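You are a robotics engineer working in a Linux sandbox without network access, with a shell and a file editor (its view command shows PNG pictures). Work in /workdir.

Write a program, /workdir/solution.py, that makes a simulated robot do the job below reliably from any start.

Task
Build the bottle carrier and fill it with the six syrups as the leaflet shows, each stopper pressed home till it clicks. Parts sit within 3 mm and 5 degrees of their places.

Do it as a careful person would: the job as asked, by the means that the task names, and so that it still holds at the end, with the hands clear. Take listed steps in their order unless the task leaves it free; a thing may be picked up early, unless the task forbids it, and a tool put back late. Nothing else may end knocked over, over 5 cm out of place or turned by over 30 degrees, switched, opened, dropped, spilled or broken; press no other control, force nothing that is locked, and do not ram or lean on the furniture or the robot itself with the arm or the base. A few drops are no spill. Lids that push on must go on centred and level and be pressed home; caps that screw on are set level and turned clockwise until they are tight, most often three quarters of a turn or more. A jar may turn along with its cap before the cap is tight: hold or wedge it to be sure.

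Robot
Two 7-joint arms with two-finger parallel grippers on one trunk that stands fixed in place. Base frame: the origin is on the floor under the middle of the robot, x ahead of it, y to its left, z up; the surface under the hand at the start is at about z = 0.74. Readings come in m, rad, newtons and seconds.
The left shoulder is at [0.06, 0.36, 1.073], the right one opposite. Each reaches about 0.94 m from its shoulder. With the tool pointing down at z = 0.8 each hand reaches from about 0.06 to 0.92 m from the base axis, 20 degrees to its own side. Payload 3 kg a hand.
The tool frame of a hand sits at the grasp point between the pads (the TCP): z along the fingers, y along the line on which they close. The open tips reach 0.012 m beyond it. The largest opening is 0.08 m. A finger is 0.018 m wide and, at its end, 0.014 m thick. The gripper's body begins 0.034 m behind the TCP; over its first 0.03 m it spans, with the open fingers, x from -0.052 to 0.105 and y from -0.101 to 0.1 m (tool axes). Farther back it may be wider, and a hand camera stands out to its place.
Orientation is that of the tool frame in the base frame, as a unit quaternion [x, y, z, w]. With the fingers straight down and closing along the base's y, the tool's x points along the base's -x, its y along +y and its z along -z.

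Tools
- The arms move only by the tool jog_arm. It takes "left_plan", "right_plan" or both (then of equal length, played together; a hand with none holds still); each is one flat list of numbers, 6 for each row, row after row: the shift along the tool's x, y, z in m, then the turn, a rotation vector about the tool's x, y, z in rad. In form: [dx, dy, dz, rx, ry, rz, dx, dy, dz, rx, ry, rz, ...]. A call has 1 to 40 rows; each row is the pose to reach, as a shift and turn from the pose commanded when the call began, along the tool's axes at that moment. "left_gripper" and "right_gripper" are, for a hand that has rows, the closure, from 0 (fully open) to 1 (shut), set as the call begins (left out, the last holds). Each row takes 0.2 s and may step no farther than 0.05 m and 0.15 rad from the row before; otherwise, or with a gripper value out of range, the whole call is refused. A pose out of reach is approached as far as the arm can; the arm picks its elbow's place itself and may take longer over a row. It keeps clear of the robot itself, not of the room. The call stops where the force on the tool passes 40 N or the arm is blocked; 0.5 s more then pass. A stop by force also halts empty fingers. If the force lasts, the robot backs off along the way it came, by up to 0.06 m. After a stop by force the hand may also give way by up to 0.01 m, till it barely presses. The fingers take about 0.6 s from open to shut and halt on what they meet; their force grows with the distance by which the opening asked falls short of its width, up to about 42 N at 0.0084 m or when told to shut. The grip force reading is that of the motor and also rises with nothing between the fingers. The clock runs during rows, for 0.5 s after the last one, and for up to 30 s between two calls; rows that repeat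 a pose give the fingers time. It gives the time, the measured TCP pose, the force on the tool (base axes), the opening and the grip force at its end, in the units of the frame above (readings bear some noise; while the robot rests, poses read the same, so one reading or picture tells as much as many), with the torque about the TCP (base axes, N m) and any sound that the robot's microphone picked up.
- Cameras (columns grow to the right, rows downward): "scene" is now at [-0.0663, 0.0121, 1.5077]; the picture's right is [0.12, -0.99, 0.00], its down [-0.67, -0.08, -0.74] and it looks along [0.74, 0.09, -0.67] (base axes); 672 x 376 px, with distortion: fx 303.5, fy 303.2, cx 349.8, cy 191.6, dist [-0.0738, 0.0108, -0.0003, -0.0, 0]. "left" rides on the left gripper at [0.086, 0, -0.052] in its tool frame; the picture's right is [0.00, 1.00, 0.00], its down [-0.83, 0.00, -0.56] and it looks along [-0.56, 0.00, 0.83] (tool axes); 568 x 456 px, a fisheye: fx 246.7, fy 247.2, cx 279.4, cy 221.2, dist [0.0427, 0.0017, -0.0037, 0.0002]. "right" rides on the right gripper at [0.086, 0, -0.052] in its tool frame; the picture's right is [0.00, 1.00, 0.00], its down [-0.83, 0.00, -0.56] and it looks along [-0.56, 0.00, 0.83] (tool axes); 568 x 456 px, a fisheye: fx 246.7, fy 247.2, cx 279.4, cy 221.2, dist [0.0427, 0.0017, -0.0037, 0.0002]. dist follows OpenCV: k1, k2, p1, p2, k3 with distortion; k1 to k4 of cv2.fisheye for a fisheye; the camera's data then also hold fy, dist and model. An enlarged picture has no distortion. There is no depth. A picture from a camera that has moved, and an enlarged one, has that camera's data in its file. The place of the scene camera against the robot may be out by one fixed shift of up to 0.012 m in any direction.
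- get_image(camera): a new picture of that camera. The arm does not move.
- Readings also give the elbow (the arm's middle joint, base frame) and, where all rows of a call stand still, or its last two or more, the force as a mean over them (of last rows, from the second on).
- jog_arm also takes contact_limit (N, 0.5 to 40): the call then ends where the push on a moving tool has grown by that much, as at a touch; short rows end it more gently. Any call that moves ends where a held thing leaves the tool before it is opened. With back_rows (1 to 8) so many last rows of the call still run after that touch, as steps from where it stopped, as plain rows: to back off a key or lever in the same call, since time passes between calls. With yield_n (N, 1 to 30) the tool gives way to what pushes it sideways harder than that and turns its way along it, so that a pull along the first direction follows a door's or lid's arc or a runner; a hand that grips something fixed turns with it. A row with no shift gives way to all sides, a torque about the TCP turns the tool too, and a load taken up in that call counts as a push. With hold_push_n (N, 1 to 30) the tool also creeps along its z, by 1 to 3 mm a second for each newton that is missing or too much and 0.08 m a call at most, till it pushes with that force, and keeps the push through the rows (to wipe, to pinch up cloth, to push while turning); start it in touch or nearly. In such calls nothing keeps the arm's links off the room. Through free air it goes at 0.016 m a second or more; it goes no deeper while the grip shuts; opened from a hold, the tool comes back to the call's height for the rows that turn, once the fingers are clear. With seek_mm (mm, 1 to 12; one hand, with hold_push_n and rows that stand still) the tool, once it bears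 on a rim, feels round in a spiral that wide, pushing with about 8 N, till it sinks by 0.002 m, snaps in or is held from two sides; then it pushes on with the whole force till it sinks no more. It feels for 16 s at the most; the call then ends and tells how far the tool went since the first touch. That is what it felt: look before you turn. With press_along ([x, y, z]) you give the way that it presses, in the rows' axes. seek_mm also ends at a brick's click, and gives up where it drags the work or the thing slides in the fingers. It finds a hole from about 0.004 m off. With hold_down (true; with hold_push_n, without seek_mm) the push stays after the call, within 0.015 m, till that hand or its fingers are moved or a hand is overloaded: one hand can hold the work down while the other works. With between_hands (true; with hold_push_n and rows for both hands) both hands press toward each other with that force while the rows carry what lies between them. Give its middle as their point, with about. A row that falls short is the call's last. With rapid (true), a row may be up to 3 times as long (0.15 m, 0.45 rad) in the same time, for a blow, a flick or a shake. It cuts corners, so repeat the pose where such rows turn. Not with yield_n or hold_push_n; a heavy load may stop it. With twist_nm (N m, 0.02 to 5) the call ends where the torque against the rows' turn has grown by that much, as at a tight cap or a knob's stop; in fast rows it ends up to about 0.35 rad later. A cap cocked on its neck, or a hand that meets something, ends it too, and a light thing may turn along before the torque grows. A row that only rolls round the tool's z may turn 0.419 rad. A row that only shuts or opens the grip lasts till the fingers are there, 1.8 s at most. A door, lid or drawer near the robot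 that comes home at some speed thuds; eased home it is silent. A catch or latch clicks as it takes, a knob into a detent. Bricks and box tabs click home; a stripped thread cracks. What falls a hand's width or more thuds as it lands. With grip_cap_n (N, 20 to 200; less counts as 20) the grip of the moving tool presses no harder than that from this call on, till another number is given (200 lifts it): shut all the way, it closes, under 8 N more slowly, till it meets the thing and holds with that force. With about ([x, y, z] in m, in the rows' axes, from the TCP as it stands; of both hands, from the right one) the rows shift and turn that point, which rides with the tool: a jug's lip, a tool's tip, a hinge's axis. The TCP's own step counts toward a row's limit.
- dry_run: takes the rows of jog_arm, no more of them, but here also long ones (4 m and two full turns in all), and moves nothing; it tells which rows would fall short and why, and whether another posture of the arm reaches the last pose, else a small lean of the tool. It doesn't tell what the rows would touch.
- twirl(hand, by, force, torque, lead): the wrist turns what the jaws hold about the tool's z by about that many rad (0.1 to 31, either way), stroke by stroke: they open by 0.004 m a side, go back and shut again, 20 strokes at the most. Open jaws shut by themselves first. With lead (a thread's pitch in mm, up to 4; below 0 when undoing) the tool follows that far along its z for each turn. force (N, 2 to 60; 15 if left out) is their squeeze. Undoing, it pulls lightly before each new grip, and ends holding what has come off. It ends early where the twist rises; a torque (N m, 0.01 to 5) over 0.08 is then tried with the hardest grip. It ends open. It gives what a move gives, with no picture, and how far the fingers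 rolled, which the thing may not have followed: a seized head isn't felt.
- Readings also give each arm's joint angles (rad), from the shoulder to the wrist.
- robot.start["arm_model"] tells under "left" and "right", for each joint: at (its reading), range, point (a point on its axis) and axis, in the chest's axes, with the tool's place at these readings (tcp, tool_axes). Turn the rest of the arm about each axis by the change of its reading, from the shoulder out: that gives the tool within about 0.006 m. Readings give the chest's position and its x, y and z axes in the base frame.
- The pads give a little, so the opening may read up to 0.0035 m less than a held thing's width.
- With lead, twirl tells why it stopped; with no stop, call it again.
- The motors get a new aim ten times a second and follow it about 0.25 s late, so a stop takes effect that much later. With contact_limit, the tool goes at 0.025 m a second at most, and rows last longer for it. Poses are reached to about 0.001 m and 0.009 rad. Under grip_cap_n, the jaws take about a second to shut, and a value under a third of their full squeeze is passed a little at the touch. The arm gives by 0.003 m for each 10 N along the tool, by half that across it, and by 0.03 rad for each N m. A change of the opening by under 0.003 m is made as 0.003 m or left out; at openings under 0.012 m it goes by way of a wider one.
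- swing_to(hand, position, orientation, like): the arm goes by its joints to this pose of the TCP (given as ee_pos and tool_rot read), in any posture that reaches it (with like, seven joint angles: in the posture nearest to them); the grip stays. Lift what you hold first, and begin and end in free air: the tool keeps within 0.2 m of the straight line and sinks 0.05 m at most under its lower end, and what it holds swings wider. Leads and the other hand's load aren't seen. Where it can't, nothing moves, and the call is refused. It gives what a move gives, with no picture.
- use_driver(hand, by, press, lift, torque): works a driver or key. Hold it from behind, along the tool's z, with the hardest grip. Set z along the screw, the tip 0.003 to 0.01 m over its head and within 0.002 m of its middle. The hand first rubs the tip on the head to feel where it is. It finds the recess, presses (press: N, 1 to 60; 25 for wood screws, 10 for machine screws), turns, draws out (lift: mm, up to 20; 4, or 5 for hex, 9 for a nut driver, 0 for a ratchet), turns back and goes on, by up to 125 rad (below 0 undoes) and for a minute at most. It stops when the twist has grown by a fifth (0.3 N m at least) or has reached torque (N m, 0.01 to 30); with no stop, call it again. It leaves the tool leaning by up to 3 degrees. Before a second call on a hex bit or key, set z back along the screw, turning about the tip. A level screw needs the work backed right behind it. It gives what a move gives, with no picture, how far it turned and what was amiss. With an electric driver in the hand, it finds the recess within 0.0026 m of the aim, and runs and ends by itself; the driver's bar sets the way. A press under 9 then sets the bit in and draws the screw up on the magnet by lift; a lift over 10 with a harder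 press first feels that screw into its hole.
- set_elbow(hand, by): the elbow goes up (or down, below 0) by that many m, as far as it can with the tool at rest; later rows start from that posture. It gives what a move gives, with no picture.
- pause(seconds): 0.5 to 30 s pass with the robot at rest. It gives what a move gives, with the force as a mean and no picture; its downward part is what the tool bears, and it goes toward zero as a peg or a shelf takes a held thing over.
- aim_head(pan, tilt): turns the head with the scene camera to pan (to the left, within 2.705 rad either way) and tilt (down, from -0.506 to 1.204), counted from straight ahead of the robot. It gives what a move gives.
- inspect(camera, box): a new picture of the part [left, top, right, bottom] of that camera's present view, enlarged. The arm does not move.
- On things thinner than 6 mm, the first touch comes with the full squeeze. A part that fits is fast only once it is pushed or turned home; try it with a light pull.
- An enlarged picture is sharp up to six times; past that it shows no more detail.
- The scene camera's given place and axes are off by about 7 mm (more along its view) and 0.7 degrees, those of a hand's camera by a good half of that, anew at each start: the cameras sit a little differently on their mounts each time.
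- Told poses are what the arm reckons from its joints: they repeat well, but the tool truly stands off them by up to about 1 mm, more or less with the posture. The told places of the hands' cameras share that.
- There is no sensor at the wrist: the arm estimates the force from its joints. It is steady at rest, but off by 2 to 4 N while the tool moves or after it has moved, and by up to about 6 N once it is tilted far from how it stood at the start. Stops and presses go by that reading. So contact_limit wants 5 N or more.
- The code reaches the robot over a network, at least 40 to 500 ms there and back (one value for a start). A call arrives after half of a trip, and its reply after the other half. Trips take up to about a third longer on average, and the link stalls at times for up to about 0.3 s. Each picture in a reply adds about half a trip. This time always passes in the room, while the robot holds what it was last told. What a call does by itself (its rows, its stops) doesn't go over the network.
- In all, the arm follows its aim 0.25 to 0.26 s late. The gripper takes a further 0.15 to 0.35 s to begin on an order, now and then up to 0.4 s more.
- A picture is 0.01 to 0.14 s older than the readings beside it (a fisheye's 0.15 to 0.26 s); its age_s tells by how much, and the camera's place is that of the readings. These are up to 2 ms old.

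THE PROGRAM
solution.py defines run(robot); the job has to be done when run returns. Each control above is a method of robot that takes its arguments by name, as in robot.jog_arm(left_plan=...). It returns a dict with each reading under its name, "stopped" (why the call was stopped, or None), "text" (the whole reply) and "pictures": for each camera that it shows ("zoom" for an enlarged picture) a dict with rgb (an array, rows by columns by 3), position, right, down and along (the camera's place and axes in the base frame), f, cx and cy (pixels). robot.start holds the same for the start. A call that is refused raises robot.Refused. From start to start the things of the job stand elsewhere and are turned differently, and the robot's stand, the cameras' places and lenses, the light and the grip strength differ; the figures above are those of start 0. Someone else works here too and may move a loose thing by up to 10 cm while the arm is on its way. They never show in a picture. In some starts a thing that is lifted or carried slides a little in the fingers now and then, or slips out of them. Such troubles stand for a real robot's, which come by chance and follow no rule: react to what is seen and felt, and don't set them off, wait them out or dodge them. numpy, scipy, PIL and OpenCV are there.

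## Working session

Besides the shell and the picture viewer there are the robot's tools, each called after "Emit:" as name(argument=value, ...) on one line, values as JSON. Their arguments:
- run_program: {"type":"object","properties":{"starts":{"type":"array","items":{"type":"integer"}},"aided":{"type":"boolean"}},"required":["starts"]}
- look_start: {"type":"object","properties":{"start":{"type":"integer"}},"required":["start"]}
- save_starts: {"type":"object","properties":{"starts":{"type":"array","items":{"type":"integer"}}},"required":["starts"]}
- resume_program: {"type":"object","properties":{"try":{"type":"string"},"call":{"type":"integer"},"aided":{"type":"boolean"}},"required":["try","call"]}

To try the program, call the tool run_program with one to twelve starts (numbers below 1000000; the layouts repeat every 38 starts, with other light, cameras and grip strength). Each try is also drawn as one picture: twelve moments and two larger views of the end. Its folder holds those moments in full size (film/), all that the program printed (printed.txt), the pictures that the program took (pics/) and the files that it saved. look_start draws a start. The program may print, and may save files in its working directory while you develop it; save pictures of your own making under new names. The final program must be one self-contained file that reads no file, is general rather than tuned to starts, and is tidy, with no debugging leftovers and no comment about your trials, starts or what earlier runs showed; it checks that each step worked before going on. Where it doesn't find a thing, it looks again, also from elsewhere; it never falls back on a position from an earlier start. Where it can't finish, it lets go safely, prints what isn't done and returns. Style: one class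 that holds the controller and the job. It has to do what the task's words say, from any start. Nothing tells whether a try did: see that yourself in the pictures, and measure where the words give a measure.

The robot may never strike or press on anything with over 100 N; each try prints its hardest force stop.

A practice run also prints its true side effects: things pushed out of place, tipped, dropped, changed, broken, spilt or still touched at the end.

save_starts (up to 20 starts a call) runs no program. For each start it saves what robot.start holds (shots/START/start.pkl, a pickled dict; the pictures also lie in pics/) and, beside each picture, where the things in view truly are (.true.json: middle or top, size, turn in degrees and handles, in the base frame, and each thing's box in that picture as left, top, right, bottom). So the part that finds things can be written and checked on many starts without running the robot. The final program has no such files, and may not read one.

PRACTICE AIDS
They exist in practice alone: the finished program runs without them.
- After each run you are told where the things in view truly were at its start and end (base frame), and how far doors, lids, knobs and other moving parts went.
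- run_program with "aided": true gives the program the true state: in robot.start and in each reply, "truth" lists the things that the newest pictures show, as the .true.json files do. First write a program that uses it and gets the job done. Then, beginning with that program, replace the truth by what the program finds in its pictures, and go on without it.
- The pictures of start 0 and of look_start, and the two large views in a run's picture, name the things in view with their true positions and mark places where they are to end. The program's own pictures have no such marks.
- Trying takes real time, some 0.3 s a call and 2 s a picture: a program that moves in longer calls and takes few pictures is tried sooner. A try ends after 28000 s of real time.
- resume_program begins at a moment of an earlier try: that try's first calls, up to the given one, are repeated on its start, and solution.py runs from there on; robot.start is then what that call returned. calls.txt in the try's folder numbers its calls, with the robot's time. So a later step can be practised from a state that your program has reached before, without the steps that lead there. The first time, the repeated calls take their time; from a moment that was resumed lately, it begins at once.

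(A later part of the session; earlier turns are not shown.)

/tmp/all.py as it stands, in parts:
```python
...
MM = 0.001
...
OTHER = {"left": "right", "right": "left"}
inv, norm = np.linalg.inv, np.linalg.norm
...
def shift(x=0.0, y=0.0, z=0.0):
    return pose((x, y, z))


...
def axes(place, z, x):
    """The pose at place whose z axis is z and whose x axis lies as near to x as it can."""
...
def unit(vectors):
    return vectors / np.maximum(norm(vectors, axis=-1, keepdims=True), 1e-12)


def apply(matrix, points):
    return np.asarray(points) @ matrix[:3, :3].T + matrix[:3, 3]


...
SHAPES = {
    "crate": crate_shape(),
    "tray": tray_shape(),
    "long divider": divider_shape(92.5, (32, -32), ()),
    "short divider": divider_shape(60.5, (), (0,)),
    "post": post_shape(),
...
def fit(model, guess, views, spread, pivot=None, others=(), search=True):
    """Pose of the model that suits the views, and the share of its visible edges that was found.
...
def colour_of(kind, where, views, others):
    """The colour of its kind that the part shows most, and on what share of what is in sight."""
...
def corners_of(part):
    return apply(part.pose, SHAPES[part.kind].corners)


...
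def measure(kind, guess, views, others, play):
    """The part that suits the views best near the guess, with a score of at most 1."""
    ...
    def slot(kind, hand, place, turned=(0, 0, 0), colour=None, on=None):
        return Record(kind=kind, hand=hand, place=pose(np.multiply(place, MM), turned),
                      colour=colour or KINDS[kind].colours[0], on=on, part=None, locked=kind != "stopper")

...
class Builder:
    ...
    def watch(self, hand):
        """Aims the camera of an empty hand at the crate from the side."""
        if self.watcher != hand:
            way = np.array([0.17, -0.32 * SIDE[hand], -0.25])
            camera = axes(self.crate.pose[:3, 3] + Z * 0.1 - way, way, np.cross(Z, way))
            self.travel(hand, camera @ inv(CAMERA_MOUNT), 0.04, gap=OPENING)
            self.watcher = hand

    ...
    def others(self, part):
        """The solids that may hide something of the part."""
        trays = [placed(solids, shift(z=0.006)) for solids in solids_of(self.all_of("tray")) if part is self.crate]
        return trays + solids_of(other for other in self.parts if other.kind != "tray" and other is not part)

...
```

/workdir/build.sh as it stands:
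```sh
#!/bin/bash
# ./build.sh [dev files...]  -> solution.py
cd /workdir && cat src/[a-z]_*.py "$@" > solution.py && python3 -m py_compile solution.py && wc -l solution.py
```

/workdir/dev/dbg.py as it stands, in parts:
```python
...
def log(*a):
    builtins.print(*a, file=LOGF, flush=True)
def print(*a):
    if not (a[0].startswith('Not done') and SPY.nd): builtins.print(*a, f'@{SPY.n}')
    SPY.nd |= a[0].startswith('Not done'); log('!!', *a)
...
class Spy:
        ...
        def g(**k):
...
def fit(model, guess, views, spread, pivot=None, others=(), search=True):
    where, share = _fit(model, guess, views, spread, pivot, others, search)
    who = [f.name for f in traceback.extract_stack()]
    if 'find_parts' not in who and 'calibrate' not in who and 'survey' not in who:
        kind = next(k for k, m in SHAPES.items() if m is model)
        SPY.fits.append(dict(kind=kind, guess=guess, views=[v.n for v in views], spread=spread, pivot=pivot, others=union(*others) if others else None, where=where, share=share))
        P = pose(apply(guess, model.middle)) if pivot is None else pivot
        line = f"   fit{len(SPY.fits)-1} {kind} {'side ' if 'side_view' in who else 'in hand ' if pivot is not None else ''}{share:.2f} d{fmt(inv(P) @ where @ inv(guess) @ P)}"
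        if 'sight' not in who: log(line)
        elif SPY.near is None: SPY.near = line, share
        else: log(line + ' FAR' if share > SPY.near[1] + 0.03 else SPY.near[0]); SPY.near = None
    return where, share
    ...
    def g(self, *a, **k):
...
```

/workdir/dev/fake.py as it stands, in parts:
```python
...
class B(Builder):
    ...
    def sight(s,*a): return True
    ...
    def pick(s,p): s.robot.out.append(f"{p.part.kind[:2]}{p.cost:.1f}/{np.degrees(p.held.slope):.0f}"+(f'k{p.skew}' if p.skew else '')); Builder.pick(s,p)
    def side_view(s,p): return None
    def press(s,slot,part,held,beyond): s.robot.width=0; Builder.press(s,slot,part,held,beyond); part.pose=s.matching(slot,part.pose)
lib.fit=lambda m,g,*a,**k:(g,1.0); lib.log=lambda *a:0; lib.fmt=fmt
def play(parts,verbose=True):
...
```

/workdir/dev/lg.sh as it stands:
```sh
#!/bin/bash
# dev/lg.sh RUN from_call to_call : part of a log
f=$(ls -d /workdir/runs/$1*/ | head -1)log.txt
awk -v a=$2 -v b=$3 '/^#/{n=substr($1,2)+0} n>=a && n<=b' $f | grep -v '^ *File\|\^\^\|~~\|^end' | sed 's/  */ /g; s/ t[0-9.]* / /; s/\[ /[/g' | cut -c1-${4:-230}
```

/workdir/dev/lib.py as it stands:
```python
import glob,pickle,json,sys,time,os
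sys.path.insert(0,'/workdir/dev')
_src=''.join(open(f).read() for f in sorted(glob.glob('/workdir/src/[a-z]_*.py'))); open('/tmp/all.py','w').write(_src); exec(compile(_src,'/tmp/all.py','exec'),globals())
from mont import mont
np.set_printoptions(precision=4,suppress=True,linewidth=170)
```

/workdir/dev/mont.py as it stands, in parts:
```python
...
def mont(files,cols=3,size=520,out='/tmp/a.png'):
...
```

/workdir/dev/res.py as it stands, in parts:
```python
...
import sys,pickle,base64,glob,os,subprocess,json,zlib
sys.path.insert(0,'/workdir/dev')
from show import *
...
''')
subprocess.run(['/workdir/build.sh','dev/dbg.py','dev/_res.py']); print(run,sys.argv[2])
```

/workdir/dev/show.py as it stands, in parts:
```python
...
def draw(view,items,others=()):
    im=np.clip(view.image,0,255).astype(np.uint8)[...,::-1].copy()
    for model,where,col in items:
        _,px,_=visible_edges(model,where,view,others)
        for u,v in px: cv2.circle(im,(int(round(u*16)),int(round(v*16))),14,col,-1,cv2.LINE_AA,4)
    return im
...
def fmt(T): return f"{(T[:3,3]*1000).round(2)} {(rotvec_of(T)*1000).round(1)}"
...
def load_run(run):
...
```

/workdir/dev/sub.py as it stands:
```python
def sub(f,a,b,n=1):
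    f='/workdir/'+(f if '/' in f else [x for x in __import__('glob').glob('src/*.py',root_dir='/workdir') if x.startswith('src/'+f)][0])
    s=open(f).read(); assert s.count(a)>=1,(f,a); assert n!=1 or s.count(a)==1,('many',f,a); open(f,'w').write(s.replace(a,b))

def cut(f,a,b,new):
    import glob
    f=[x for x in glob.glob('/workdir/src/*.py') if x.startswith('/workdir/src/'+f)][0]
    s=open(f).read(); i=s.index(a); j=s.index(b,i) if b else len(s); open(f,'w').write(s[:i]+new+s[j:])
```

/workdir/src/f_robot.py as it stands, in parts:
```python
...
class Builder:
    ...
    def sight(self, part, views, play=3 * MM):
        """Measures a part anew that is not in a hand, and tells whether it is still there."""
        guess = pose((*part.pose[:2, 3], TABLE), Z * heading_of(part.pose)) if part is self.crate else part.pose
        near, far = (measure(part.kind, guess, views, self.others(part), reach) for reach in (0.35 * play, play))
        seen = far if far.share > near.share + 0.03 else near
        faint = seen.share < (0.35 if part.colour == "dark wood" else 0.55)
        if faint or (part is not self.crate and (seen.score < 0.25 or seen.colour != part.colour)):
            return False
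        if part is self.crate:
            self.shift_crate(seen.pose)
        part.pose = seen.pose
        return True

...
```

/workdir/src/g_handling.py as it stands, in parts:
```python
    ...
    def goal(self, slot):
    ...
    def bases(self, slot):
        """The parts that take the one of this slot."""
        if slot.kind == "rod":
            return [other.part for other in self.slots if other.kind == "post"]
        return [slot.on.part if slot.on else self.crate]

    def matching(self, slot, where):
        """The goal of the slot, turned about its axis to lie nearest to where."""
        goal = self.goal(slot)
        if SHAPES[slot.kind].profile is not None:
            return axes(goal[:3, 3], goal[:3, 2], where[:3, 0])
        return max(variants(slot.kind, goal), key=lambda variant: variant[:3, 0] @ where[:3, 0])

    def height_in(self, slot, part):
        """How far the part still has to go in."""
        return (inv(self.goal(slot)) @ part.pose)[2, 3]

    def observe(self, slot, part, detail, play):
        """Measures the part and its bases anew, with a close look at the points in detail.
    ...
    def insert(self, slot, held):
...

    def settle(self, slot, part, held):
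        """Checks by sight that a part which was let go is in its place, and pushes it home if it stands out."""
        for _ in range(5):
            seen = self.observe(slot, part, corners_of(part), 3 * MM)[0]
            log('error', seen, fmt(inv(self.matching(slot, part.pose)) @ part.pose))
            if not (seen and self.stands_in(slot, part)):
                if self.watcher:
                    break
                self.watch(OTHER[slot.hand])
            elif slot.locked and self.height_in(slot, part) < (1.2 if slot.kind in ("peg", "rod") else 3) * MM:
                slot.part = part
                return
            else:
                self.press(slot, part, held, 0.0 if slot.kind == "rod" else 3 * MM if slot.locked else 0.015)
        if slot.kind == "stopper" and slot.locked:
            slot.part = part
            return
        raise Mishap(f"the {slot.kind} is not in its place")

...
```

Emit:
resume_program(try="015_start6", call=603)

```text
start 6: the program ran to its end; ended at 1150 s after 92 calls; force stops 0; side effects: carrier handle is still touched; picture: runs/017_start6/film.png
truly, at the start (base frame, m): carrier crate middle [0.763, 0.066, 0.77], turned -148.0 degrees; handle post middle [0.817, -0.271, 0.762], turned -3.0 degrees; locking peg middle [0.658, -0.247, 0.761], turned -93.0 degrees; short divider middle [0.718, -0.122, 0.78], turned -3.0 degrees; handle post middle [0.865, -0.401, 0.758], turned -7.0 degrees; locking peg middle [0.653, -0.331, 0.761], turned -93.0 degrees; short divider middle [0.873, -0.131, 0.78], turned -3.0 degrees; long divider middle [0.823, -0.168, 0.78], turned -3.0 degrees; handle rod middle [0.821, -0.209, 0.764], turned -3.0 degrees; raspberry syrup bottle middle [0.662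, 0.457, 0.826], turned -92.0 degrees; raspberry syrup bottle middle [0.842, 0.452, 0.826], turned -92.0 degrees; quince syrup bottle middle [0.752, 0.454, 0.826], turned -92.0 degrees; quince syrup bottle middle [0.749, 0.36, 0.826], turned -92.0 degrees; mint syrup bottle middle [0.839, 0.357, 0.826], turned -92.0 degrees; mint syrup bottle middle [0.659, 0.362, 0.826], turned -92.0 degrees; cork stopper middle [0.651, 0.288, 0.758], turned -92.0 degrees
truly, at the end (base frame, m): carrier crate middle [0.689, 0.056, 0.77], turned -90.0 degrees; handle post middle [0.689, -0.047, 0.868], turned -89.0 degrees; locking peg middle [0.689, 0.178, 0.778], turned 90.0 degrees; short divider middle [0.689, 0.088, 0.784], turned 0.0 degrees; handle post middle [0.688, 0.159, 0.868], turned 62.0 degrees; locking peg middle [0.69, -0.067, 0.778], turned -90.0 degrees; short divider middle [0.689, 0.024, 0.784], turned 0.0 degrees; long divider middle [0.689, 0.056, 0.784], turned 90.0 degrees; handle rod middle [0.689, -0.198, 0.966], turned 91.0 degrees; raspberry syrup bottle middle [0.721, 0.12, 0.83], turned -137.0 degrees; raspberry syrup bottle middle [0.657, 0.12, 0.83], turned -160.0 degrees; quince syrup bottle middle [0.721, 0.055, 0.83], turned 178.0 degrees; quince syrup bottle middle [0.657, 0.055, 0.83], turned -162.0 degrees; mint syrup bottle middle [0.657, -0.009, 0.83], turned -24.0 degrees; mint syrup bottle middle [0.721, -0.009, 0.83], turned -114.0 degrees; cork stopper middle [0.657, -0.009, 0.913], turned -118.0 degrees
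lf.crate.pose[:3, :3] @ aim * SIDE[slot.hand])
    ~~~~~~~~~~~~^^^^^^^^^^^^^^^^^^^^^^^^^^^^^^^^^^^^^^^^^^^^^^^^^^^^^^^^^^^^^^
  File "solution.py", line 1294, in line_up
    raise Mishap(f"the place of the {slot.kind} is not where it was")
<run_path>.Mishap: the place of the rod is not where it was
```

```bash
cd /workdir; dev/lg.sh 017_start6 684 700 170 | grep -v 'set_elbow\|swing_to' | head -24; cat > dev/t.py <<'EOF'
from show import *
d,view=load_run('017_start6')
for k in range(len(d['fits'])-6,len(d['fits'])):
    f=d['fits'][k]; vs=[view(i) for i in f['views']]
    print(k,f['kind'],f['views'],f['share'],colour_of(f['kind'],f['where'],vs,[f['others']]))
EOF
python3 dev/t.py
```

```text
#684 r n9 [0.7063 -0.2023 0.7636] F[-0.6 0.3 -0.6] g25.5/0.2 {'cl': 8}
#685 r n5 [0.7063 -0.2022 0.7638] F[-0.6 0.5 -0.3] g15.0/33.1 {'g': 1.0}
#686 r n5 [0.7062 -0.2023 0.7841] F[-0.6 -0.2 -2.7] g15.0/32.2 
== insert @686 rod 
== watch @686 left
#687 l n14 [0.5652 0.2889 1.0748] F[-0.7 0.0 -0.1] g80.1/0.0 {'g': 0.0}
#689 l n2 [0.5651 0.2892 1.0729] F[-1.1 -0.1 0.8] g80.1/0.1 
#690 r n27 [0.6896 -0.311 1.0091] F[-1.7 1.1 -1.5] g14.7/33.2 
#692 r n3 [0.6898 -0.3109 0.9658] F[-1.0 -0.6 0.2] g14.7/33.2 
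 fit28 crate 0.99 d[-0.5 1. 0.6][0. 1. 3.]
 fit30 crate side 0.92 d[-1.6 1. 2.5][-4. 2. 5.]
 fit31 post 0.83 d[0.1 -0.7 1.2][-8. -1. -3.]
 fit33 post 0.93 d[1. -1. 0.3][5. 11. -2.]
 fit35 rod in hand 0.91 d[-1.1 0. -0.5][-1. 2. -3.]
Traceback (most recent call last):
<run_path>.Mishap: the place of the rod is not where it was
30 crate [19] 0.9181818181818182 ('teal', np.float64(0.375))
31 post [17, 18, 19] 0.8326180257510729 ('light wood', np.float64(0.4411764705882353))
32 post [17, 18, 19] 0.8412017167381974 ('light wood', np.float64(0.4411764705882353))
33 post [17, 18, 19] 0.9315789473684211 ('light wood', np.float64(0.1935483870967742))
34 post [17, 18, 19] 0.9 ('light wood', np.float64(0.1935483870967742))
35 rod [17, 18, 19] 0.9080459770114943 ('dark wood', np.float64(0.6116504854368932))
```

```bash
cd /workdir && cat > /tmp/p.py <<'EOF'
import sys; sys.path.insert(0,'/workdir/dev')
from sub import sub,cut
sub('f','''        faint = seen.share < (0.35 if part.colour == "dark wood" else 0.55)
        if faint or (part is not self.crate and (seen.score < 0.25 or seen.colour != part.colour)):
''','''        faint = (seen.share < 0.35 or seen.score < 0.2) if part.colour == "dark wood" else seen.share < 0.55
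        if faint or seen.colour != part.colour:
''')
EOF
python3 /tmp/p.py; python3 dev/res.py 015_start6 603
```

```text
1590 solution.py
015_start6 603
```

Emit:
resume_program(try="015_start6", call=603)

```text
start 6: the program ran to its end; ended at 1220 s after 142 calls; force stops 0; side effects: none; picture: runs/018_start6/film.png
truly, at the start (base frame, m): carrier crate middle [0.763, 0.066, 0.77], turned -148.0 degrees; handle post middle [0.817, -0.271, 0.762], turned -3.0 degrees; locking peg middle [0.658, -0.247, 0.761], turned -93.0 degrees; short divider middle [0.718, -0.122, 0.78], turned -3.0 degrees; handle post middle [0.865, -0.401, 0.758], turned -7.0 degrees; locking peg middle [0.653, -0.331, 0.761], turned -93.0 degrees; short divider middle [0.873, -0.131, 0.78], turned -3.0 degrees; long divider middle [0.823, -0.168, 0.78], turned -3.0 degrees; handle rod middle [0.821, -0.209, 0.764], turned -3.0 degrees; raspberry syrup bottle middle [0.662, 0.457, 0.826], turned -92.0 degrees; raspberry syrup bottle middle [0.842, 0.452, 0.826], turned -92.0 degrees; quince syrup bottle middle [0.752, 0.454, 0.826], turned -92.0 degrees; quince syrup bottle middle [0.749, 0.36, 0.826], turned -92.0 degrees; mint syrup bottle middle [0.839, 0.357, 0.826], turned -92.0 degrees; mint syrup bottle middle [0.659, 0.362, 0.826], turned -92.0 degrees; cork stopper middle [0.651, 0.288, 0.758], turned -92.0 degrees
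truly, at the end (base frame, m): carrier crate middle [0.689, 0.056, 0.77], turned -90.0 degrees; handle post middle [0.689, -0.048, 0.868], turned -90.0 degrees; locking peg middle [0.689, 0.178, 0.778], turned 90.0 degrees; short divider middle [0.689, 0.088, 0.784], turned 0.0 degrees; handle post middle [0.689, 0.159, 0.868], turned 90.0 degrees; locking peg middle [0.69, -0.067, 0.778], turned -90.0 degrees; short divider middle [0.689, 0.024, 0.784], turned 0.0 degrees; long divider middle [0.689, 0.056, 0.784], turned 90.0 degrees; handle rod middle [0.689, 0.055, 0.965], turned 90.0 degrees; raspberry syrup bottle middle [0.721, 0.12, 0.83], turned -137.0 degrees; raspberry syrup bottle middle [0.657, 0.12, 0.83], turned -160.0 degrees; quince syrup bottle middle [0.721, 0.055, 0.83], turned 178.0 degrees; quince syrup bottle middle [0.657, 0.055, 0.83], turned -162.0 degrees; mint syrup bottle middle [0.657, -0.009, 0.83], turned -24.0 degrees; mint syrup bottle middle [0.722, -0.009, 0.83], turned -114.0 degrees; cork stopper middle [0.657, -0.009, 0.913], turned -118.0 degrees
 line 1563, in g
    r = f(self, *a, **k)
  File "solution.py", line 1382, in insert
    self.settle(slot, part, held)
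    ~~~~~~~~~~~^^^^^^^^^^^^^^^^^^
  File "solution.py", line 1419, in settle
    raise Mishap(f"the {slot.kind} is not in its place")
<run_path>.Mishap: the rod is not in its place
```

```bash
cd /workdir; dev/lg.sh 018_start6 692 760 150 | grep -v 'set_elbow\|swing_to\|crate' | head -75
```

```text
#693 r n6 [0.6908 -0.2934 0.967] F[-1.6 -2.0 -1.7] g14.7/32.9 {'cl': 7}
 fit39 post 0.87 d[-0.1 0.2 -0.1][-1. -1. -4.]
 fit41 post 0.91 d[-0.1 0.2 0.1][-2. -1. -3.]
 fit43 rod in hand 0.82 d[-0.1 -0. 0.1][0. 0. 0.]
#697 r n1 [0.6908 -0.2935 0.9669] F[-1.5 -2.0 -1.7] g14.7/32.8 
#698 r n40 [0.6898 -0.1687 0.9666] F[0.3 -2.8 -1.3] g14.7/32.6 {'cl': 7}
#699 r n25 [0.689 -0.0884 0.9668] F[-0.9 -1.3 -1.8] g14.7/33.0 {'cl': 7}
 fit47 post 0.82 d[-0.2 0.7 -0.2][-10. 2. -2.]
 fit49 post 0.94 d[-0.1 0.2 -0.1][4. 4. -1.]
 fit51 rod in hand 0.90 d[-0.1 -0. 0. ][-0. 2. -0.]
#703 r n2 [0.6888 -0.0849 0.9657] F[-1.6 -0.7 -0.7] g14.7/32.7 {'cl': 7}
 fit55 post 0.88 d[0.1 -1.2 0.1][10. -1. -2.]
 fit57 post 0.93 d[0. -0.2 -0.1][0. -0. 1.]
 fit59 rod in hand 0.84 d[0.1 0. -0.1][-0. -0. -0.]
#707 r n1 [0.6898 -0.0851 0.9666] F[-1.3 -0.8 -2.3] g14.7/32.6 
#708 r n17 [0.6896 -0.067 0.9663] F[-2.3 -4.3 -1.7] g14.7/32.7 {'cl': 7}
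#709 r n5 [0.6896 -0.0666 0.9664] F[-1.9 -3.3 -2.2] g24.9/0.1 {'g': 0.69}
#710 r n4 [0.6894 -0.0767 0.9997] F[-2.7 -0.9 -1.6] g24.9/0.1 
 fit63 post 0.84 d[-0. -0.1 -0.2][-0. 1. 0.]
 fit65 post 0.87 d[0.3 -0.1 -0.1][-0. 2. -0.]
 fit67 rod 0.81 d[0. 0.2 -1.4][3. 0. -5.]
error True [0.8 0.6 11.7][0. 1. -0.]
== press @713 rod rod 
#714 r n5 [0.6885 -0.1044 0.9949] F[-1.1 1.3 -1.4] g0.0/26.4 {'g': 1.0}
#715 r n9 [0.6884 -0.0957 0.9658] F[-2.5 0.0 0.0] g0.0/25.6 {'cl': 8}
#716 r n9 [0.688 -0.0796 0.9657] F[-1.6 -1.6 -0.7] g0.0/25.8 {'cl': 12}
#717 r n6 [0.6886 -0.106 0.9997] F[-2.4 1.6 -2.2] g0.0/25.4 
 fit72 post 0.92 d[-0.1 -0.3 0.6][-9. -3. -0.]
 fit74 post 0.84 d[0.2 -0.2 0.5][-5. -4. 1.]
 fit77 rod 0.79 d[1.1 6.6 -0.1][-11. -0. -11.] FAR
error True [2.8 2.9 5.8][10. -10. 0.]
== press @720 rod rod 
#721 r n5 [0.6881 -0.0975 0.9958] F[0.0 -0.1 -1.7] g0.0/25.4 {'g': 1.0}
#722 r n9 [0.6879 -0.0892 0.9668] F[-2.2 0.0 -0.2] g0.0/25.5 {'cl': 8}
#723 r n9 [0.6887 -0.0784 0.9666] F[-0.8 -1.0 -0.3] g0.0/25.5 {'cl': 12}
#724 r n5 [0.6882 -0.0985 1.0004] F[-0.1 0.4 -2.2] g0.0/26.0 
 fit81 post 0.89 d[0.2 0.1 -0.2][7. 2. 0.]
 fit83 post 0.87 d[-0.1 0.1 -0.5][6. 4. 2.]
 fit86 rod 0.76 d[-0.5 2.7 -0. ][6. -0. 4.] FAR
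error True [1.6 1.6 2.3][4. -3. 0.]
== press @727 rod rod 
#728 r n5 [0.6883 -0.095 0.9953] F[-1.4 -1.1 1.4] g0.0/25.9 {'g': 1.0}
#729 r n9 [0.6882 -0.0865 0.9664] F[-2.4 -1.3 0.2] g0.0/25.5 {'cl': 8}
#730 r n6 [0.6878 -0.0799 0.9664] F[-0.8 -0.8 0.2] g0.0/25.3 {'cl': 12}
#731 r n5 [0.6879 -0.0963 1.0001] F[-1.1 0.5 -3.0] g0.0/25.5 
 fit90 post 0.91 d[-0.1 -0.1 0.1][1. -1. -1.]
 fit92 post 0.87 d[-0.3 0.1 0.2][-0. -2. -0.]
 fit94 rod 0.73 d[0.3 -0.2 0.2][-1. -0. -3.]
error True [1.8 2. 2.5][6. -4. 0.]
== press @734 rod rod 
#735 r n5 [0.688 -0.0948 0.9957] F[-1.3 -0.2 -1.5] g0.0/25.7 {'g': 1.0}
#736 r n9 [0.6882 -0.0867 0.9668] F[-0.9 -0.3 -1.0] g0.0/25.0 {'cl': 8}
#737 r n6 [0.6882 -0.0791 0.9662] F[0.1 -1.1 -1.1] g0.0/25.3 {'cl': 12}
#738 r n5 [0.6879 -0.0964 1.0] F[-0.6 1.2 -1.3] g0.0/25.7 
 fit99 post 0.92 d[0.1 -0.1 -0.1][2. 1. -1.]
 fit101 post 0.89 d[-0. 0.1 0.1][0. 2. 1.]
 fit103 rod 0.72 d[0. -0.1 -0.1][-1. 0. 0.]
error True [2. 2. 2.5][6. -6. 0.]
== press @741 rod rod 
#742 r n5 [0.6879 -0.0957 0.9954] F[-1.9 0.3 0.8] g0.0/26.1 {'g': 1.0}
#743 r n9 [0.6881 -0.0873 0.9664] F[-0.7 -0.6 -0.5] g0.0/25.7 {'cl': 8}
#744 r n6 [0.6882 -0.0797 0.9666] F[-3.0 -1.7 -1.2] g0.0/26.3 {'cl': 12}
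#745 r n5 [0.6886 -0.0966 0.9991] F[-1.0 1.4 -2.5] g0.0/26.0 
Traceback (most recent call last):
<run_path>.Mishap: the rod is not in its place
```

```bash
cd /workdir && cat > dev/t.py <<'EOF'
from show import *
d,view=load_run('018_start6'); f=d['fits'][103]; ims=[]
side=d['fits'][98]; print(side['kind'],side['views'],fmt(inv(side['pivot'])@side['where']@inv(side['guess'])@side['pivot']))
for i in f['views']:
    v=view(i)
    if i==side['views'][0]: v.camera=side['guess']@inv(side['where'])@v.camera
    ims.append(draw(v,[(SHAPES['rod'],f['where'],(255,0,255))]+[(SHAPES['post'],d['fits'][k]['where'],(0,255,255)) for k in (99,101)],[]))
print([i.shape for i in ims]); mont(ims,3,480)
EOF
python3 dev/t.py
```

```text
crate [43] [-1.61  1.28  1.97] [-3.3  2.5  3.8]
[(568, 568, 3), (568, 568, 3), (568, 568, 3)]
```

View /tmp/a.png

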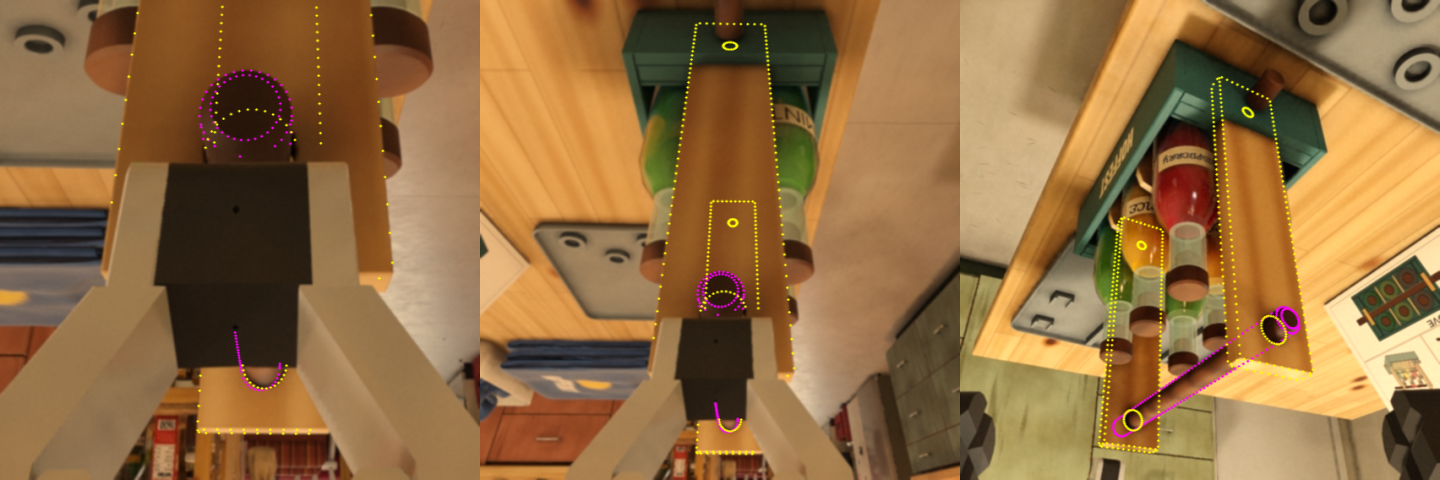

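```bash
cd /workdir && cat > dev/t.py <<'EOF'
from show import *
d,view=load_run('018_start6'); F=d['fits']
for k,f in enumerate(F):
    if f['kind']=='rod' and f['pivot'] is None and len(f['views'])==3 and F[k-1]['kind']=='post':
        side=next(g for g in F[:k][::-1] if g['kind']=='crate' and len(g['views'])==1)
        v=view(side['views'][0]); v.camera=side['guess']@inv(side['where'])@d['views'][side['views'][0]]['camera']
        near,far=F[k-4],F[k-2]
        P=[measure('post',g['where'],[v],[g['others']],1.5*MM) for g in (near,far)]
        n,fa=(apply(p.pose,(0,0,.218)) for p in P); way=unit(fa-n); goal=axes((fa+n)/2+.125*way,-way,-Z)
        out=[]
        for h in (0,6,12):
            w,s=fit(SHAPES['rod'],goal@shift(z=h*MM),[v],(.3*MM,.3*MM,5*MM,.002,.002,1e-4),goal@shift(z=.125),[f['others']])
            out.append(f'{(inv(goal)@w)[2,3]*1000:.1f}/{s:.2f}')
        print(k,(n*1000).round(1),(fa*1000).round(1),(apply(near['where'],(0,0,.218))*1000).round(1),(apply(far['where'],(0,0,.218))*1000).round(1),out,(side['guess'][:3,3]*1000).round(1))
EOF
python3 dev/t.py
```

```text
67 [690.1 -48.6 965.1] [689.1 159.1 965.3] [688.4 -45.6 966. ] [687.8 160.8 966.4] ['9.8/0.93', '9.8/0.92', '9.9/0.93'] [687.6  57.  740. ]
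76 [689.9 -48.4 965.5] [689.5 159.2 965.3] [688.2 -44.8 966.7] [687.9 161.4 966.9] ['1.3/0.90', '1.3/0.90', '1.4/0.90'] [687.8  57.2 740.1]
85 [689.7 -49.1 965.3] [689.4 159.1 965.3] [688.2 -45.6 966.4] [688.1 160.7 966.4] ['-0.8/0.91', '-0.8/0.91', '-0.8/0.90'] [687.6  57.1 740. ]
94 [690.  -49.4 965.3] [689.9 159.1 965.5] [688.2 -45.6 966.5] [688.4 160.9 966.6] ['-1.0/0.90', '-0.9/0.90', '-0.9/0.89'] [688.1  57.1 740.1]
103 [689.8 -49.1 965.3] [689.6 159.3 965.5] [688.3 -45.9 966.4] [688.4 161.  966.6] ['-0.9/0.90', '-0.9/0.90', '-0.9/0.90'] [687.9  57.2 740. ]
```

```bash
cd /workdir && cat > /tmp/p.py <<'EOF'
import sys; sys.path.insert(0,'/workdir/dev')
from sub import sub,cut
sub('g','''    def settle(self, slot, part, held):''','''    def sight_rod(self, slot, rod):
        """Measures how far the rod is through the posts, in one view that shows all three."""
        self.watch(OTHER[slot.hand])
        views = [self.side_view(np.vstack([corners_of(part) for part in (rod, *self.bases(slot))]))]
        for post in self.bases(slot):
            self.sight(post, views)
        guess = self.matching(slot, rod.pose) @ shift(z=self.height_in(slot, rod))
        spread = (0.3 * MM, 0.3 * MM, 8 * MM, 0.002, 0.002, 1e-4)
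        rod.pose, share = fit(SHAPES["rod"], guess, views, spread, guess @ shift(z=0.125), self.others(rod))
        return share > 0.55

    def settle(self, slot, part, held):''')
sub('g','''        for _ in range(5):
            seen = self.observe(slot, part, corners_of(part), 3 * MM)[0]
''','''        beyond = 0.0
        for _ in range(6):
            seen = self.sight_rod(slot, part) if slot.kind == "rod" else self.observe(slot, part, corners_of(part), 3 * MM)[0]
''')
sub('g','(1.2 if slot.kind in ("peg", "rod") else 3)','(1.4 if slot.kind in ("peg", "rod") else 3)')
sub('g','''                self.press(slot, part, held, 0.0 if slot.kind == "rod" else 3 * MM if slot.locked else 0.015)
''','''                beyond += min(self.height_in(slot, part), 2 * MM)
                self.press(slot, part, held, beyond if slot.locked else 0.015)
''')
sub('dev/fake.py',"    def side_view(s,p): return None\n","    def side_view(s,p): return None\n    def sight_rod(s,*a): return True\n")
sub('dev/dbg.py',"'side ' if 'side_view' in who else 'in hand ' if pivot","'side ' if 'side_view' in who else '' if 'sight_rod' in who else 'in hand ' if pivot")
EOF
python3 /tmp/p.py; ./build.sh dev/dbg.py; cat > dev/sm.py <<'EOF'
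# python3 dev/sm.py RUN : one line of events for each slot of each start of the run
import sys,glob,re
for f in sorted(glob.glob(f'/workdir/runs/{int(sys.argv[1]):03d}_*/log.txt')):
    out=[]; peak=0
    for l in open(f):
        if l.startswith('== fill'): out.append('| '+l.split()[3][:2]+l.split()[2])
        elif l.startswith('== hand_over'): out.append('H')
        elif l.startswith('== press'): out.append('P')
        elif l.startswith('== put_down'): out.append('DOWN')
        elif l.startswith('!! Trouble'): out.append('<<'+l[12:70].strip()+'>>')
        elif l.startswith('error'):
            v=[float(x) for x in re.findall(r'-?\d+\.\d*',l)]
            if 'False' in l or max(map(abs,v[:3]))>1.4 or max(map(abs,v[3:]))>25: out.append(('?' if 'False' in l else 'e')+str(v).replace(' ',''))
        elif l.startswith('#'):
            if 'seek_mm' in l: out.append('S')
            elif 'TOUCH' in l: out.append('t')
            if 'leant' in l or 'left the tool' in l or 'thud' in l or 'blocked' in l: out.append('!'+l.split()[0]+re.sub(r'.*g[-\d.]+/[-\d.]+ ','',l.strip())[:80])
        elif 'in hand' in l and 'fit' in l:
            v=[float(x) for x in re.findall(r'-?\d+\.\d*',l)]
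            if max(map(abs,v[1:4]))>3 or max(map(abs,v[4:]))>45 or v[0]<.55: out.append('h'+str(v).replace(' ',''))
    print(f.split('/')[-2],' '.join(out).replace('.0,',',').replace('.0]',']'))
EOF
```

```text
1591 solution.py
```

Emit:
run_program(starts=[0,3,10,15])

```text
start 0: the program ran to its end; ended at 1422 s after 837 calls; force stops 0; side effects: none; picture: runs/019_start0/film.png
truly, at the start (base frame, m): carrier crate middle [0.8, 0.142, 0.77], turned 68.0 degrees; handle post middle [0.77, -0.184, 0.762], turned 0.0 degrees; locking peg middle [0.61, -0.169, 0.761], turned -90.0 degrees; short divider middle [0.662, -0.041, 0.78], turned 0.0 degrees; handle post middle [0.797, -0.29, 0.762], turned 167.0 degrees; locking peg middle [0.611, -0.254, 0.761], turned -90.0 degrees; short divider middle [0.818, -0.041, 0.78], turned 0.0 degrees; long divider middle [0.77, -0.081, 0.78], turned 0.0 degrees; handle rod middle [0.77, -0.122, 0.764], turned 0.0 degrees; raspberry syrup bottle middle [0.62, 0.555, 0.826], turned -90.0 degrees; raspberry syrup bottle middle [0.8, 0.555, 0.826], turned -90.0 degrees; quince syrup bottle middle [0.71, 0.555, 0.826], turned -90.0 degrees; quince syrup bottle middle [0.71, 0.46, 0.826], turned -90.0 degrees; mint syrup bottle middle [0.8, 0.46, 0.826], turned -90.0 degrees; mint syrup bottle middle [0.62, 0.46, 0.826], turned -90.0 degrees; cork stopper middle [0.615, 0.385, 0.758], turned -90.0 degrees
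truly, at the end (base frame, m): carrier crate middle [0.646, 0.147, 0.77], turned 90.0 degrees; handle post middle [0.646, 0.25, 0.868], turned 90.0 degrees; locking peg middle [0.646, 0.269, 0.778], turned 90.0 degrees; short divider middle [0.646, 0.179, 0.784], turned 0.0 degrees; handle post middle [0.646, 0.044, 0.868], turned -84.0 degrees; locking peg middle [0.645, 0.025, 0.778], turned -90.0 degrees; short divider middle [0.646, 0.115, 0.784], turned 0.0 degrees; long divider middle [0.646, 0.147, 0.784], turned 90.0 degrees; handle rod middle [0.77, -0.122, 0.764], turned 0.0 degrees; raspberry syrup bottle middle [0.678, 0.21, 0.83], turned -113.0 degrees; raspberry syrup bottle middle [0.614, 0.211, 0.83], turned -158.0 degrees; quince syrup bottle middle [0.614, 0.147, 0.83], turned -158.0 degrees; quince syrup bottle middle [0.678, 0.146, 0.83], turned -135.0 degrees; mint syrup bottle middle [0.614, 0.082, 0.83], turned -158.0 degrees; mint syrup bottle middle [0.678, 0.083, 0.83], turned -158.0 degrees; cork stopper middle [0.678, 0.083, 0.913], turned -158.0 degrees
Trouble: the rod is not where it was. @571
Trouble: the rod is not where it was. @608
Trouble: the rod is not where it was. @647
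Trouble: the rod is not where it was. @684
Trouble: the rod is not where it was. @720
Trouble: the rod is not where it was. @758
Trouble: the rod is not where it was. @795
Trouble: the rod is not where it was. @833
Not done: the rod is not fitted. @837

start 3: the program ran to its end; ended at 1084 s after 633 calls; force stops 0; side effects: none; picture: runs/019_start3/film.png
truly, at the start (base frame, m): carrier crate middle [0.776, 0.1, 0.77], turned -165.0 degrees; handle post middle [0.751, -0.212, 0.762], turned 1.0 degrees; locking peg middle [0.59, -0.201, 0.761], turned -89.0 degrees; short divider middle [0.639, -0.072, 0.78], turned 1.0 degrees; handle post middle [0.787, -0.324, 0.761], turned 166.0 degrees; locking peg middle [0.592, -0.286, 0.761], turned -89.0 degrees; short divider middle [0.795, -0.068, 0.78], turned 1.0 degrees; long divider middle [0.748, -0.109, 0.78], turned 1.0 degrees; handle rod middle [0.749, -0.15, 0.764], turned 1.0 degrees; raspberry syrup bottle middle [0.617, 0.515, 0.826], turned -87.0 degrees; raspberry syrup bottle middle [0.797, 0.523, 0.826], turned -87.0 degrees; quince syrup bottle middle [0.707, 0.519, 0.826], turned -87.0 degrees; quince syrup bottle middle [0.71, 0.41, 0.826], turned -8.0 degrees; mint syrup bottle middle [0.797, 0.443, 0.826], turned -13.0 degrees; mint syrup bottle middle [0.621, 0.42, 0.826], turned -87.0 degrees; cork stopper middle [0.62, 0.345, 0.758], turned -87.0 degrees
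truly, at the end (base frame, m): carrier crate middle [0.636, 0.116, 0.77], turned 90.0 degrees; handle post middle [0.636, 0.219, 0.868], turned -89.0 degrees; locking peg middle [0.637, -0.007, 0.778], turned -89.0 degrees; short divider middle [0.636, 0.147, 0.784], turned -180.0 degrees; handle post middle [0.637, 0.012, 0.868], turned 90.0 degrees; locking peg middle [0.636, 0.238, 0.778], turned 90.0 degrees; short divider middle [0.636, 0.084, 0.784], turned 0.0 degrees; long divider middle [0.636, 0.116, 0.784], turned 90.0 degrees; handle rod middle [0.637, 0.116, 0.965], turned 90.0 degrees; raspberry syrup bottle middle [0.668, 0.18, 0.83], turned -155.0 degrees; raspberry syrup bottle middle [0.603, 0.18, 0.83], turned -155.0 degrees; quince syrup bottle middle [0.668, 0.115, 0.83], turned -155.0 degrees; quince syrup bottle middle [0.606, 0.115, 0.83], turned -31.0 degrees; mint syrup bottle middle [0.606, 0.052, 0.83], turned -81.0 degrees; mint syrup bottle middle [0.668, 0.052, 0.83], turned -110.0 degrees; cork stopper middle [0.606, 0.115, 0.913], turned -110.0 degrees

start 10: the program ran to its end; ended at 1274 s after 706 calls; force stops 0; side effects: none; picture: runs/019_start10/film.png
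truly, at the start (base frame, m): carrier crate middle [0.771, 0.056, 0.77], turned 112.0 degrees; handle post middle [0.82, -0.28, 0.762], turned 0.0 degrees; locking peg middle [0.66, -0.265, 0.761], turned -90.0 degrees; short divider middle [0.712, -0.137, 0.78], turned 0.0 degrees; handle post middle [0.711, -0.441, 0.746], turned 175.0 degrees; locking peg middle [0.66, -0.35, 0.761], turned -90.0 degrees; short divider middle [0.868, -0.137, 0.78], turned 0.0 degrees; long divider middle [0.82, -0.177, 0.78], turned 0.0 degrees; handle rod middle [0.82, -0.218, 0.764], turned 0.0 degrees; raspberry syrup bottle middle [0.654, 0.462, 0.826], turned -86.0 degrees; raspberry syrup bottle middle [0.834, 0.475, 0.826], turned -86.0 degrees; quince syrup bottle middle [0.744, 0.469, 0.826], turned -86.0 degrees; quince syrup bottle middle [0.751, 0.374, 0.826], turned -86.0 degrees; mint syrup bottle middle [0.841, 0.38, 0.826], turned -86.0 degrees; mint syrup bottle middle [0.661, 0.368, 0.826], turned -86.0 degrees; cork stopper middle [0.661, 0.292, 0.758], turned -86.0 degrees
truly, at the end (base frame, m): carrier crate middle [0.691, 0.059, 0.77], turned 90.0 degrees; handle post middle [0.691, -0.045, 0.868], turned -88.0 degrees; locking peg middle [0.691, -0.064, 0.778], turned -90.0 degrees; short divider middle [0.692, 0.09, 0.784], turned 0.0 degrees; handle post middle [0.692, 0.162, 0.868], turned 89.0 degrees; locking peg middle [0.692, 0.181, 0.778], turned 90.0 degrees; short divider middle [0.691, 0.026, 0.784], turned 0.0 degrees; long divider middle [0.692, 0.059, 0.784], turned 90.0 degrees; handle rod middle [0.692, 0.056, 0.965], turned 90.0 degrees; raspberry syrup bottle middle [0.724, 0.122, 0.83], turned -153.0 degrees; raspberry syrup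 bottle middle [0.659, 0.122, 0.83], turned -153.0 degrees; quince syrup bottle middle [0.723, 0.058, 0.83], turned -153.0 degrees; quince syrup bottle middle [0.66, 0.057, 0.83], turned -131.0 degrees; mint syrup bottle middle [0.662, -0.007, 0.83], turned -132.0 degrees; mint syrup bottle middle [0.724, -0.006, 0.83], turned -85.0 degrees; cork stopper middle [0.724, -0.006, 0.913], turned -131.0 degrees
Trouble: no post can be reached. @488

start 15: the program ran to its end; ended at 1359 s after 704 calls; force stops 0; side effects: none; picture: runs/019_start15/film.png
truly, at the start (base frame, m): carrier crate middle [0.739, -0.008, 0.77], turned 19.0 degrees; handle post middle [0.76, -0.308, 0.762], turned -2.0 degrees; locking peg middle [0.601, -0.287, 0.761], turned -92.0 degrees; short divider middle [0.657, -0.161, 0.78], turned -2.0 degrees; handle post middle [0.792, -0.458, 0.757], turned -51.0 degrees; locking peg middle [0.598, -0.372, 0.761], turned -92.0 degrees; short divider middle [0.813, -0.167, 0.78], turned -2.0 degrees; long divider middle [0.764, -0.205, 0.78], turned -2.0 degrees; handle rod middle [0.762, -0.246, 0.764], turned -2.0 degrees; raspberry syrup bottle middle [0.609, 0.429, 0.826], turned -87.0 degrees; raspberry syrup bottle middle [0.789, 0.437, 0.826], turned -87.0 degrees; quince syrup bottle middle [0.699, 0.433, 0.826], turned -87.0 degrees; quince syrup bottle middle [0.703, 0.338, 0.826], turned -87.0 degrees; mint syrup bottle middle [0.793, 0.342, 0.826], turned -87.0 degrees; mint syrup bottle middle [0.613, 0.334, 0.826], turned -87.0 degrees; cork stopper middle [0.612, 0.259, 0.758], turned -87.0 degrees
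truly, at the end (base frame, m): carrier crate middle [0.637, 0.027, 0.77], turned -90.0 degrees; handle post middle [0.637, -0.077, 0.868], turned -90.0 degrees; locking peg middle [0.638, 0.149, 0.778], turned 90.0 degrees; short divider middle [0.638, 0.058, 0.784], turned 0.0 degrees; handle post middle [0.638, 0.13, 0.868], turned 90.0 degrees; locking peg middle [0.637, -0.096, 0.778], turned -90.0 degrees; short divider middle [0.637, -0.005, 0.784], turned 0.0 degrees; long divider middle [0.637, 0.026, 0.784], turned 90.0 degrees; handle rod middle [0.637, 0.025, 0.965], turned 90.0 degrees; raspberry syrup bottle middle [0.67, 0.09, 0.83], turned -132.0 degrees; raspberry syrup bottle middle [0.606, 0.091, 0.83], turned -110.0 degrees; quince syrup bottle middle [0.608, 0.027, 0.83], turned -177.0 degrees; quince syrup bottle middle [0.67, 0.026, 0.83], turned -155.0 degrees; mint syrup bottle middle [0.606, -0.039, 0.83], turned -132.0 degrees; mint syrup bottle middle [0.667, -0.038, 0.83], turned -110.0 degrees; cork stopper middle [0.606, -0.039, 0.913], turned -88.0 degrees
Trouble: the rod is not where it was. @623
```

```bash
cd /workdir; python3 dev/sm.py 19; dev/lg.sh 019_start0 566 571 150; for s in 3 10 15; do echo "-- $s"; tac runs/019_start$s/log.txt | awk '/== insert/{exit} {print}' | tac | grep 'error' | paste -sd' '; grep '^end' runs/019_start$s/log.txt | grep 'post\|rod' | paste -sd' '; done
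```

```text
019_start0 | lo@55 | sh@85 | sh@116 | bo@147 | bo@174 | bo@196 | bo@219 | bo@241 | bo@263 | st@285 | st@309 t | st@331 t | st@353 h[0.69,-0.5,0,3.4,0,11,-0] | st@377 t | st@399 | po@425 e[0.4,-0.4,-1.6,-2,4,19] | po@451 H | pe@497 H | pe@542 t | ro@566 <<the rod is not where it was.>> | ro@603 <<the rod is not where it was.>> | ro@642 <<the rod is not where it was.>> | ro@679 <<the rod is not where it was.>> | ro@715 <<the rod is not where it was.>> | ro@753 <<the rod is not where it was.>> | ro@790 <<the rod is not where it was.>> | ro@828 <<the rod is not where it was.>>
019_start10 | lo@57 | sh@86 | sh@118 | bo@150 | bo@176 e[1.5,1.3,0.6,-1,-0,-0] | bo@197 | bo@219 | bo@241 | bo@264 | st@286 | st@310 t | st@332 | st@354 t | st@378 h[0.53,-0.8,0,-0.1,-1,19,-0] e[-1,-0.2,-2.8,4,-12,0] | st@403 t t | po@425 H H | po@488 <<no post can be reached.>> | po@520 H t t | pe@583 H t | pe@630 | ro@655 e[0.1,-0,11.7,-1,-1,-0] P
019_start15 | lo@55 | sh@85 | sh@116 t | bo@147 e[0,2.2,0.2,-1,-1,-0] | bo@173 | bo@195 | bo@217 | bo@239 | bo@261 | st@283 | st@305 t | st@327 | st@349 t | st@370 t | st@392 | po@415 H h[0.77,6.5,-0.1,-0.4,-2,-1,-2] H | po@477 H t t | pe@542 H | pe@592 | ro@617 <<the rod is not where it was.>> | ro@654 e[0.4,-0.3,10.6,-1,-1,-0] P
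019_start3 | lo@55 | sh@84 t | sh@117 | bo@150 | bo@175 | bo@196 | bo@217 | bo@239 | bo@263 e[-0.3,-1.5,-0.2,-0,-2,-0] | st@285 | st@307 t | st@328 t | st@350 t | st@372 t | st@401 t t | po@432 | po@458 H | pe@505 H | pe@554 t | ro@578 e[0.4,-0.2,11.7,0,0,-0] P e[0.5,-0.2,-2.1,-0,-1,-0]
#567 r n20 [0.6579 -0.122 0.8137] F[0.7 -0.4 1.1] g36.0/0.0 {'g': 0.55}
#568 r n7 [0.6563 -0.1225 1.0898] F[0.6 0.4 0.4] g36.0/0.2 
#569 r swing_to 0.000 -> swivel 50 [0.6563, -0.1216, 1.0903] q[-0.831, 0.798, 1.566, 1.841, -1.054, 1.213, 0.988] 
#570 r n8 [0.6557 -0.1222 0.8127] F[-0.1 -0.2 1.4] g36.0/0.1 
 fit263 rod 0.92 d[0.1 0.1 -0.8][-0. 3. -1.]
!! Trouble: the rod is not where it was.
-- 3
error True [ 0.4 -0.2 11.7][ 0. 0. -0.] error True [ 0.5 -0.2 -2.1][-0. -1. -0.]
end post [104.3  0.8  7.8][ -14. -15. 3134.] end post [-102.6  -0.3  7.3][ 6. -18. -9.] end rod [125.1 -1. 225.4][-2221.  -9. 2218.]
-- 10
error True [ 0.1 -0. 11.7][-1. -1. -0.] error True [ 0.2 -0.1 1.3][-1. -1. -0.]
end post [102.3 -0.9  7.1][ -3. -10. 3138.] end post [-102.3  0.7  7.6][ 8. -12. -14.] end rod [122.2 -2.3 224.8][-2215.   4. 2223.]
-- 15
error True [ 0.4 -0.3 10.6][-1. -1. -0.] error True [ 0.4 -0.2 1. ][-1. -1. -0.]
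end post [102.1 -0.7  7.2][  -4.   7. -3138.] end post [-104.9  -0.7  8. ][ 1. -3. -18.] end rod [122.5 -1.5 224.7][-2215.   3. 2226.]
```

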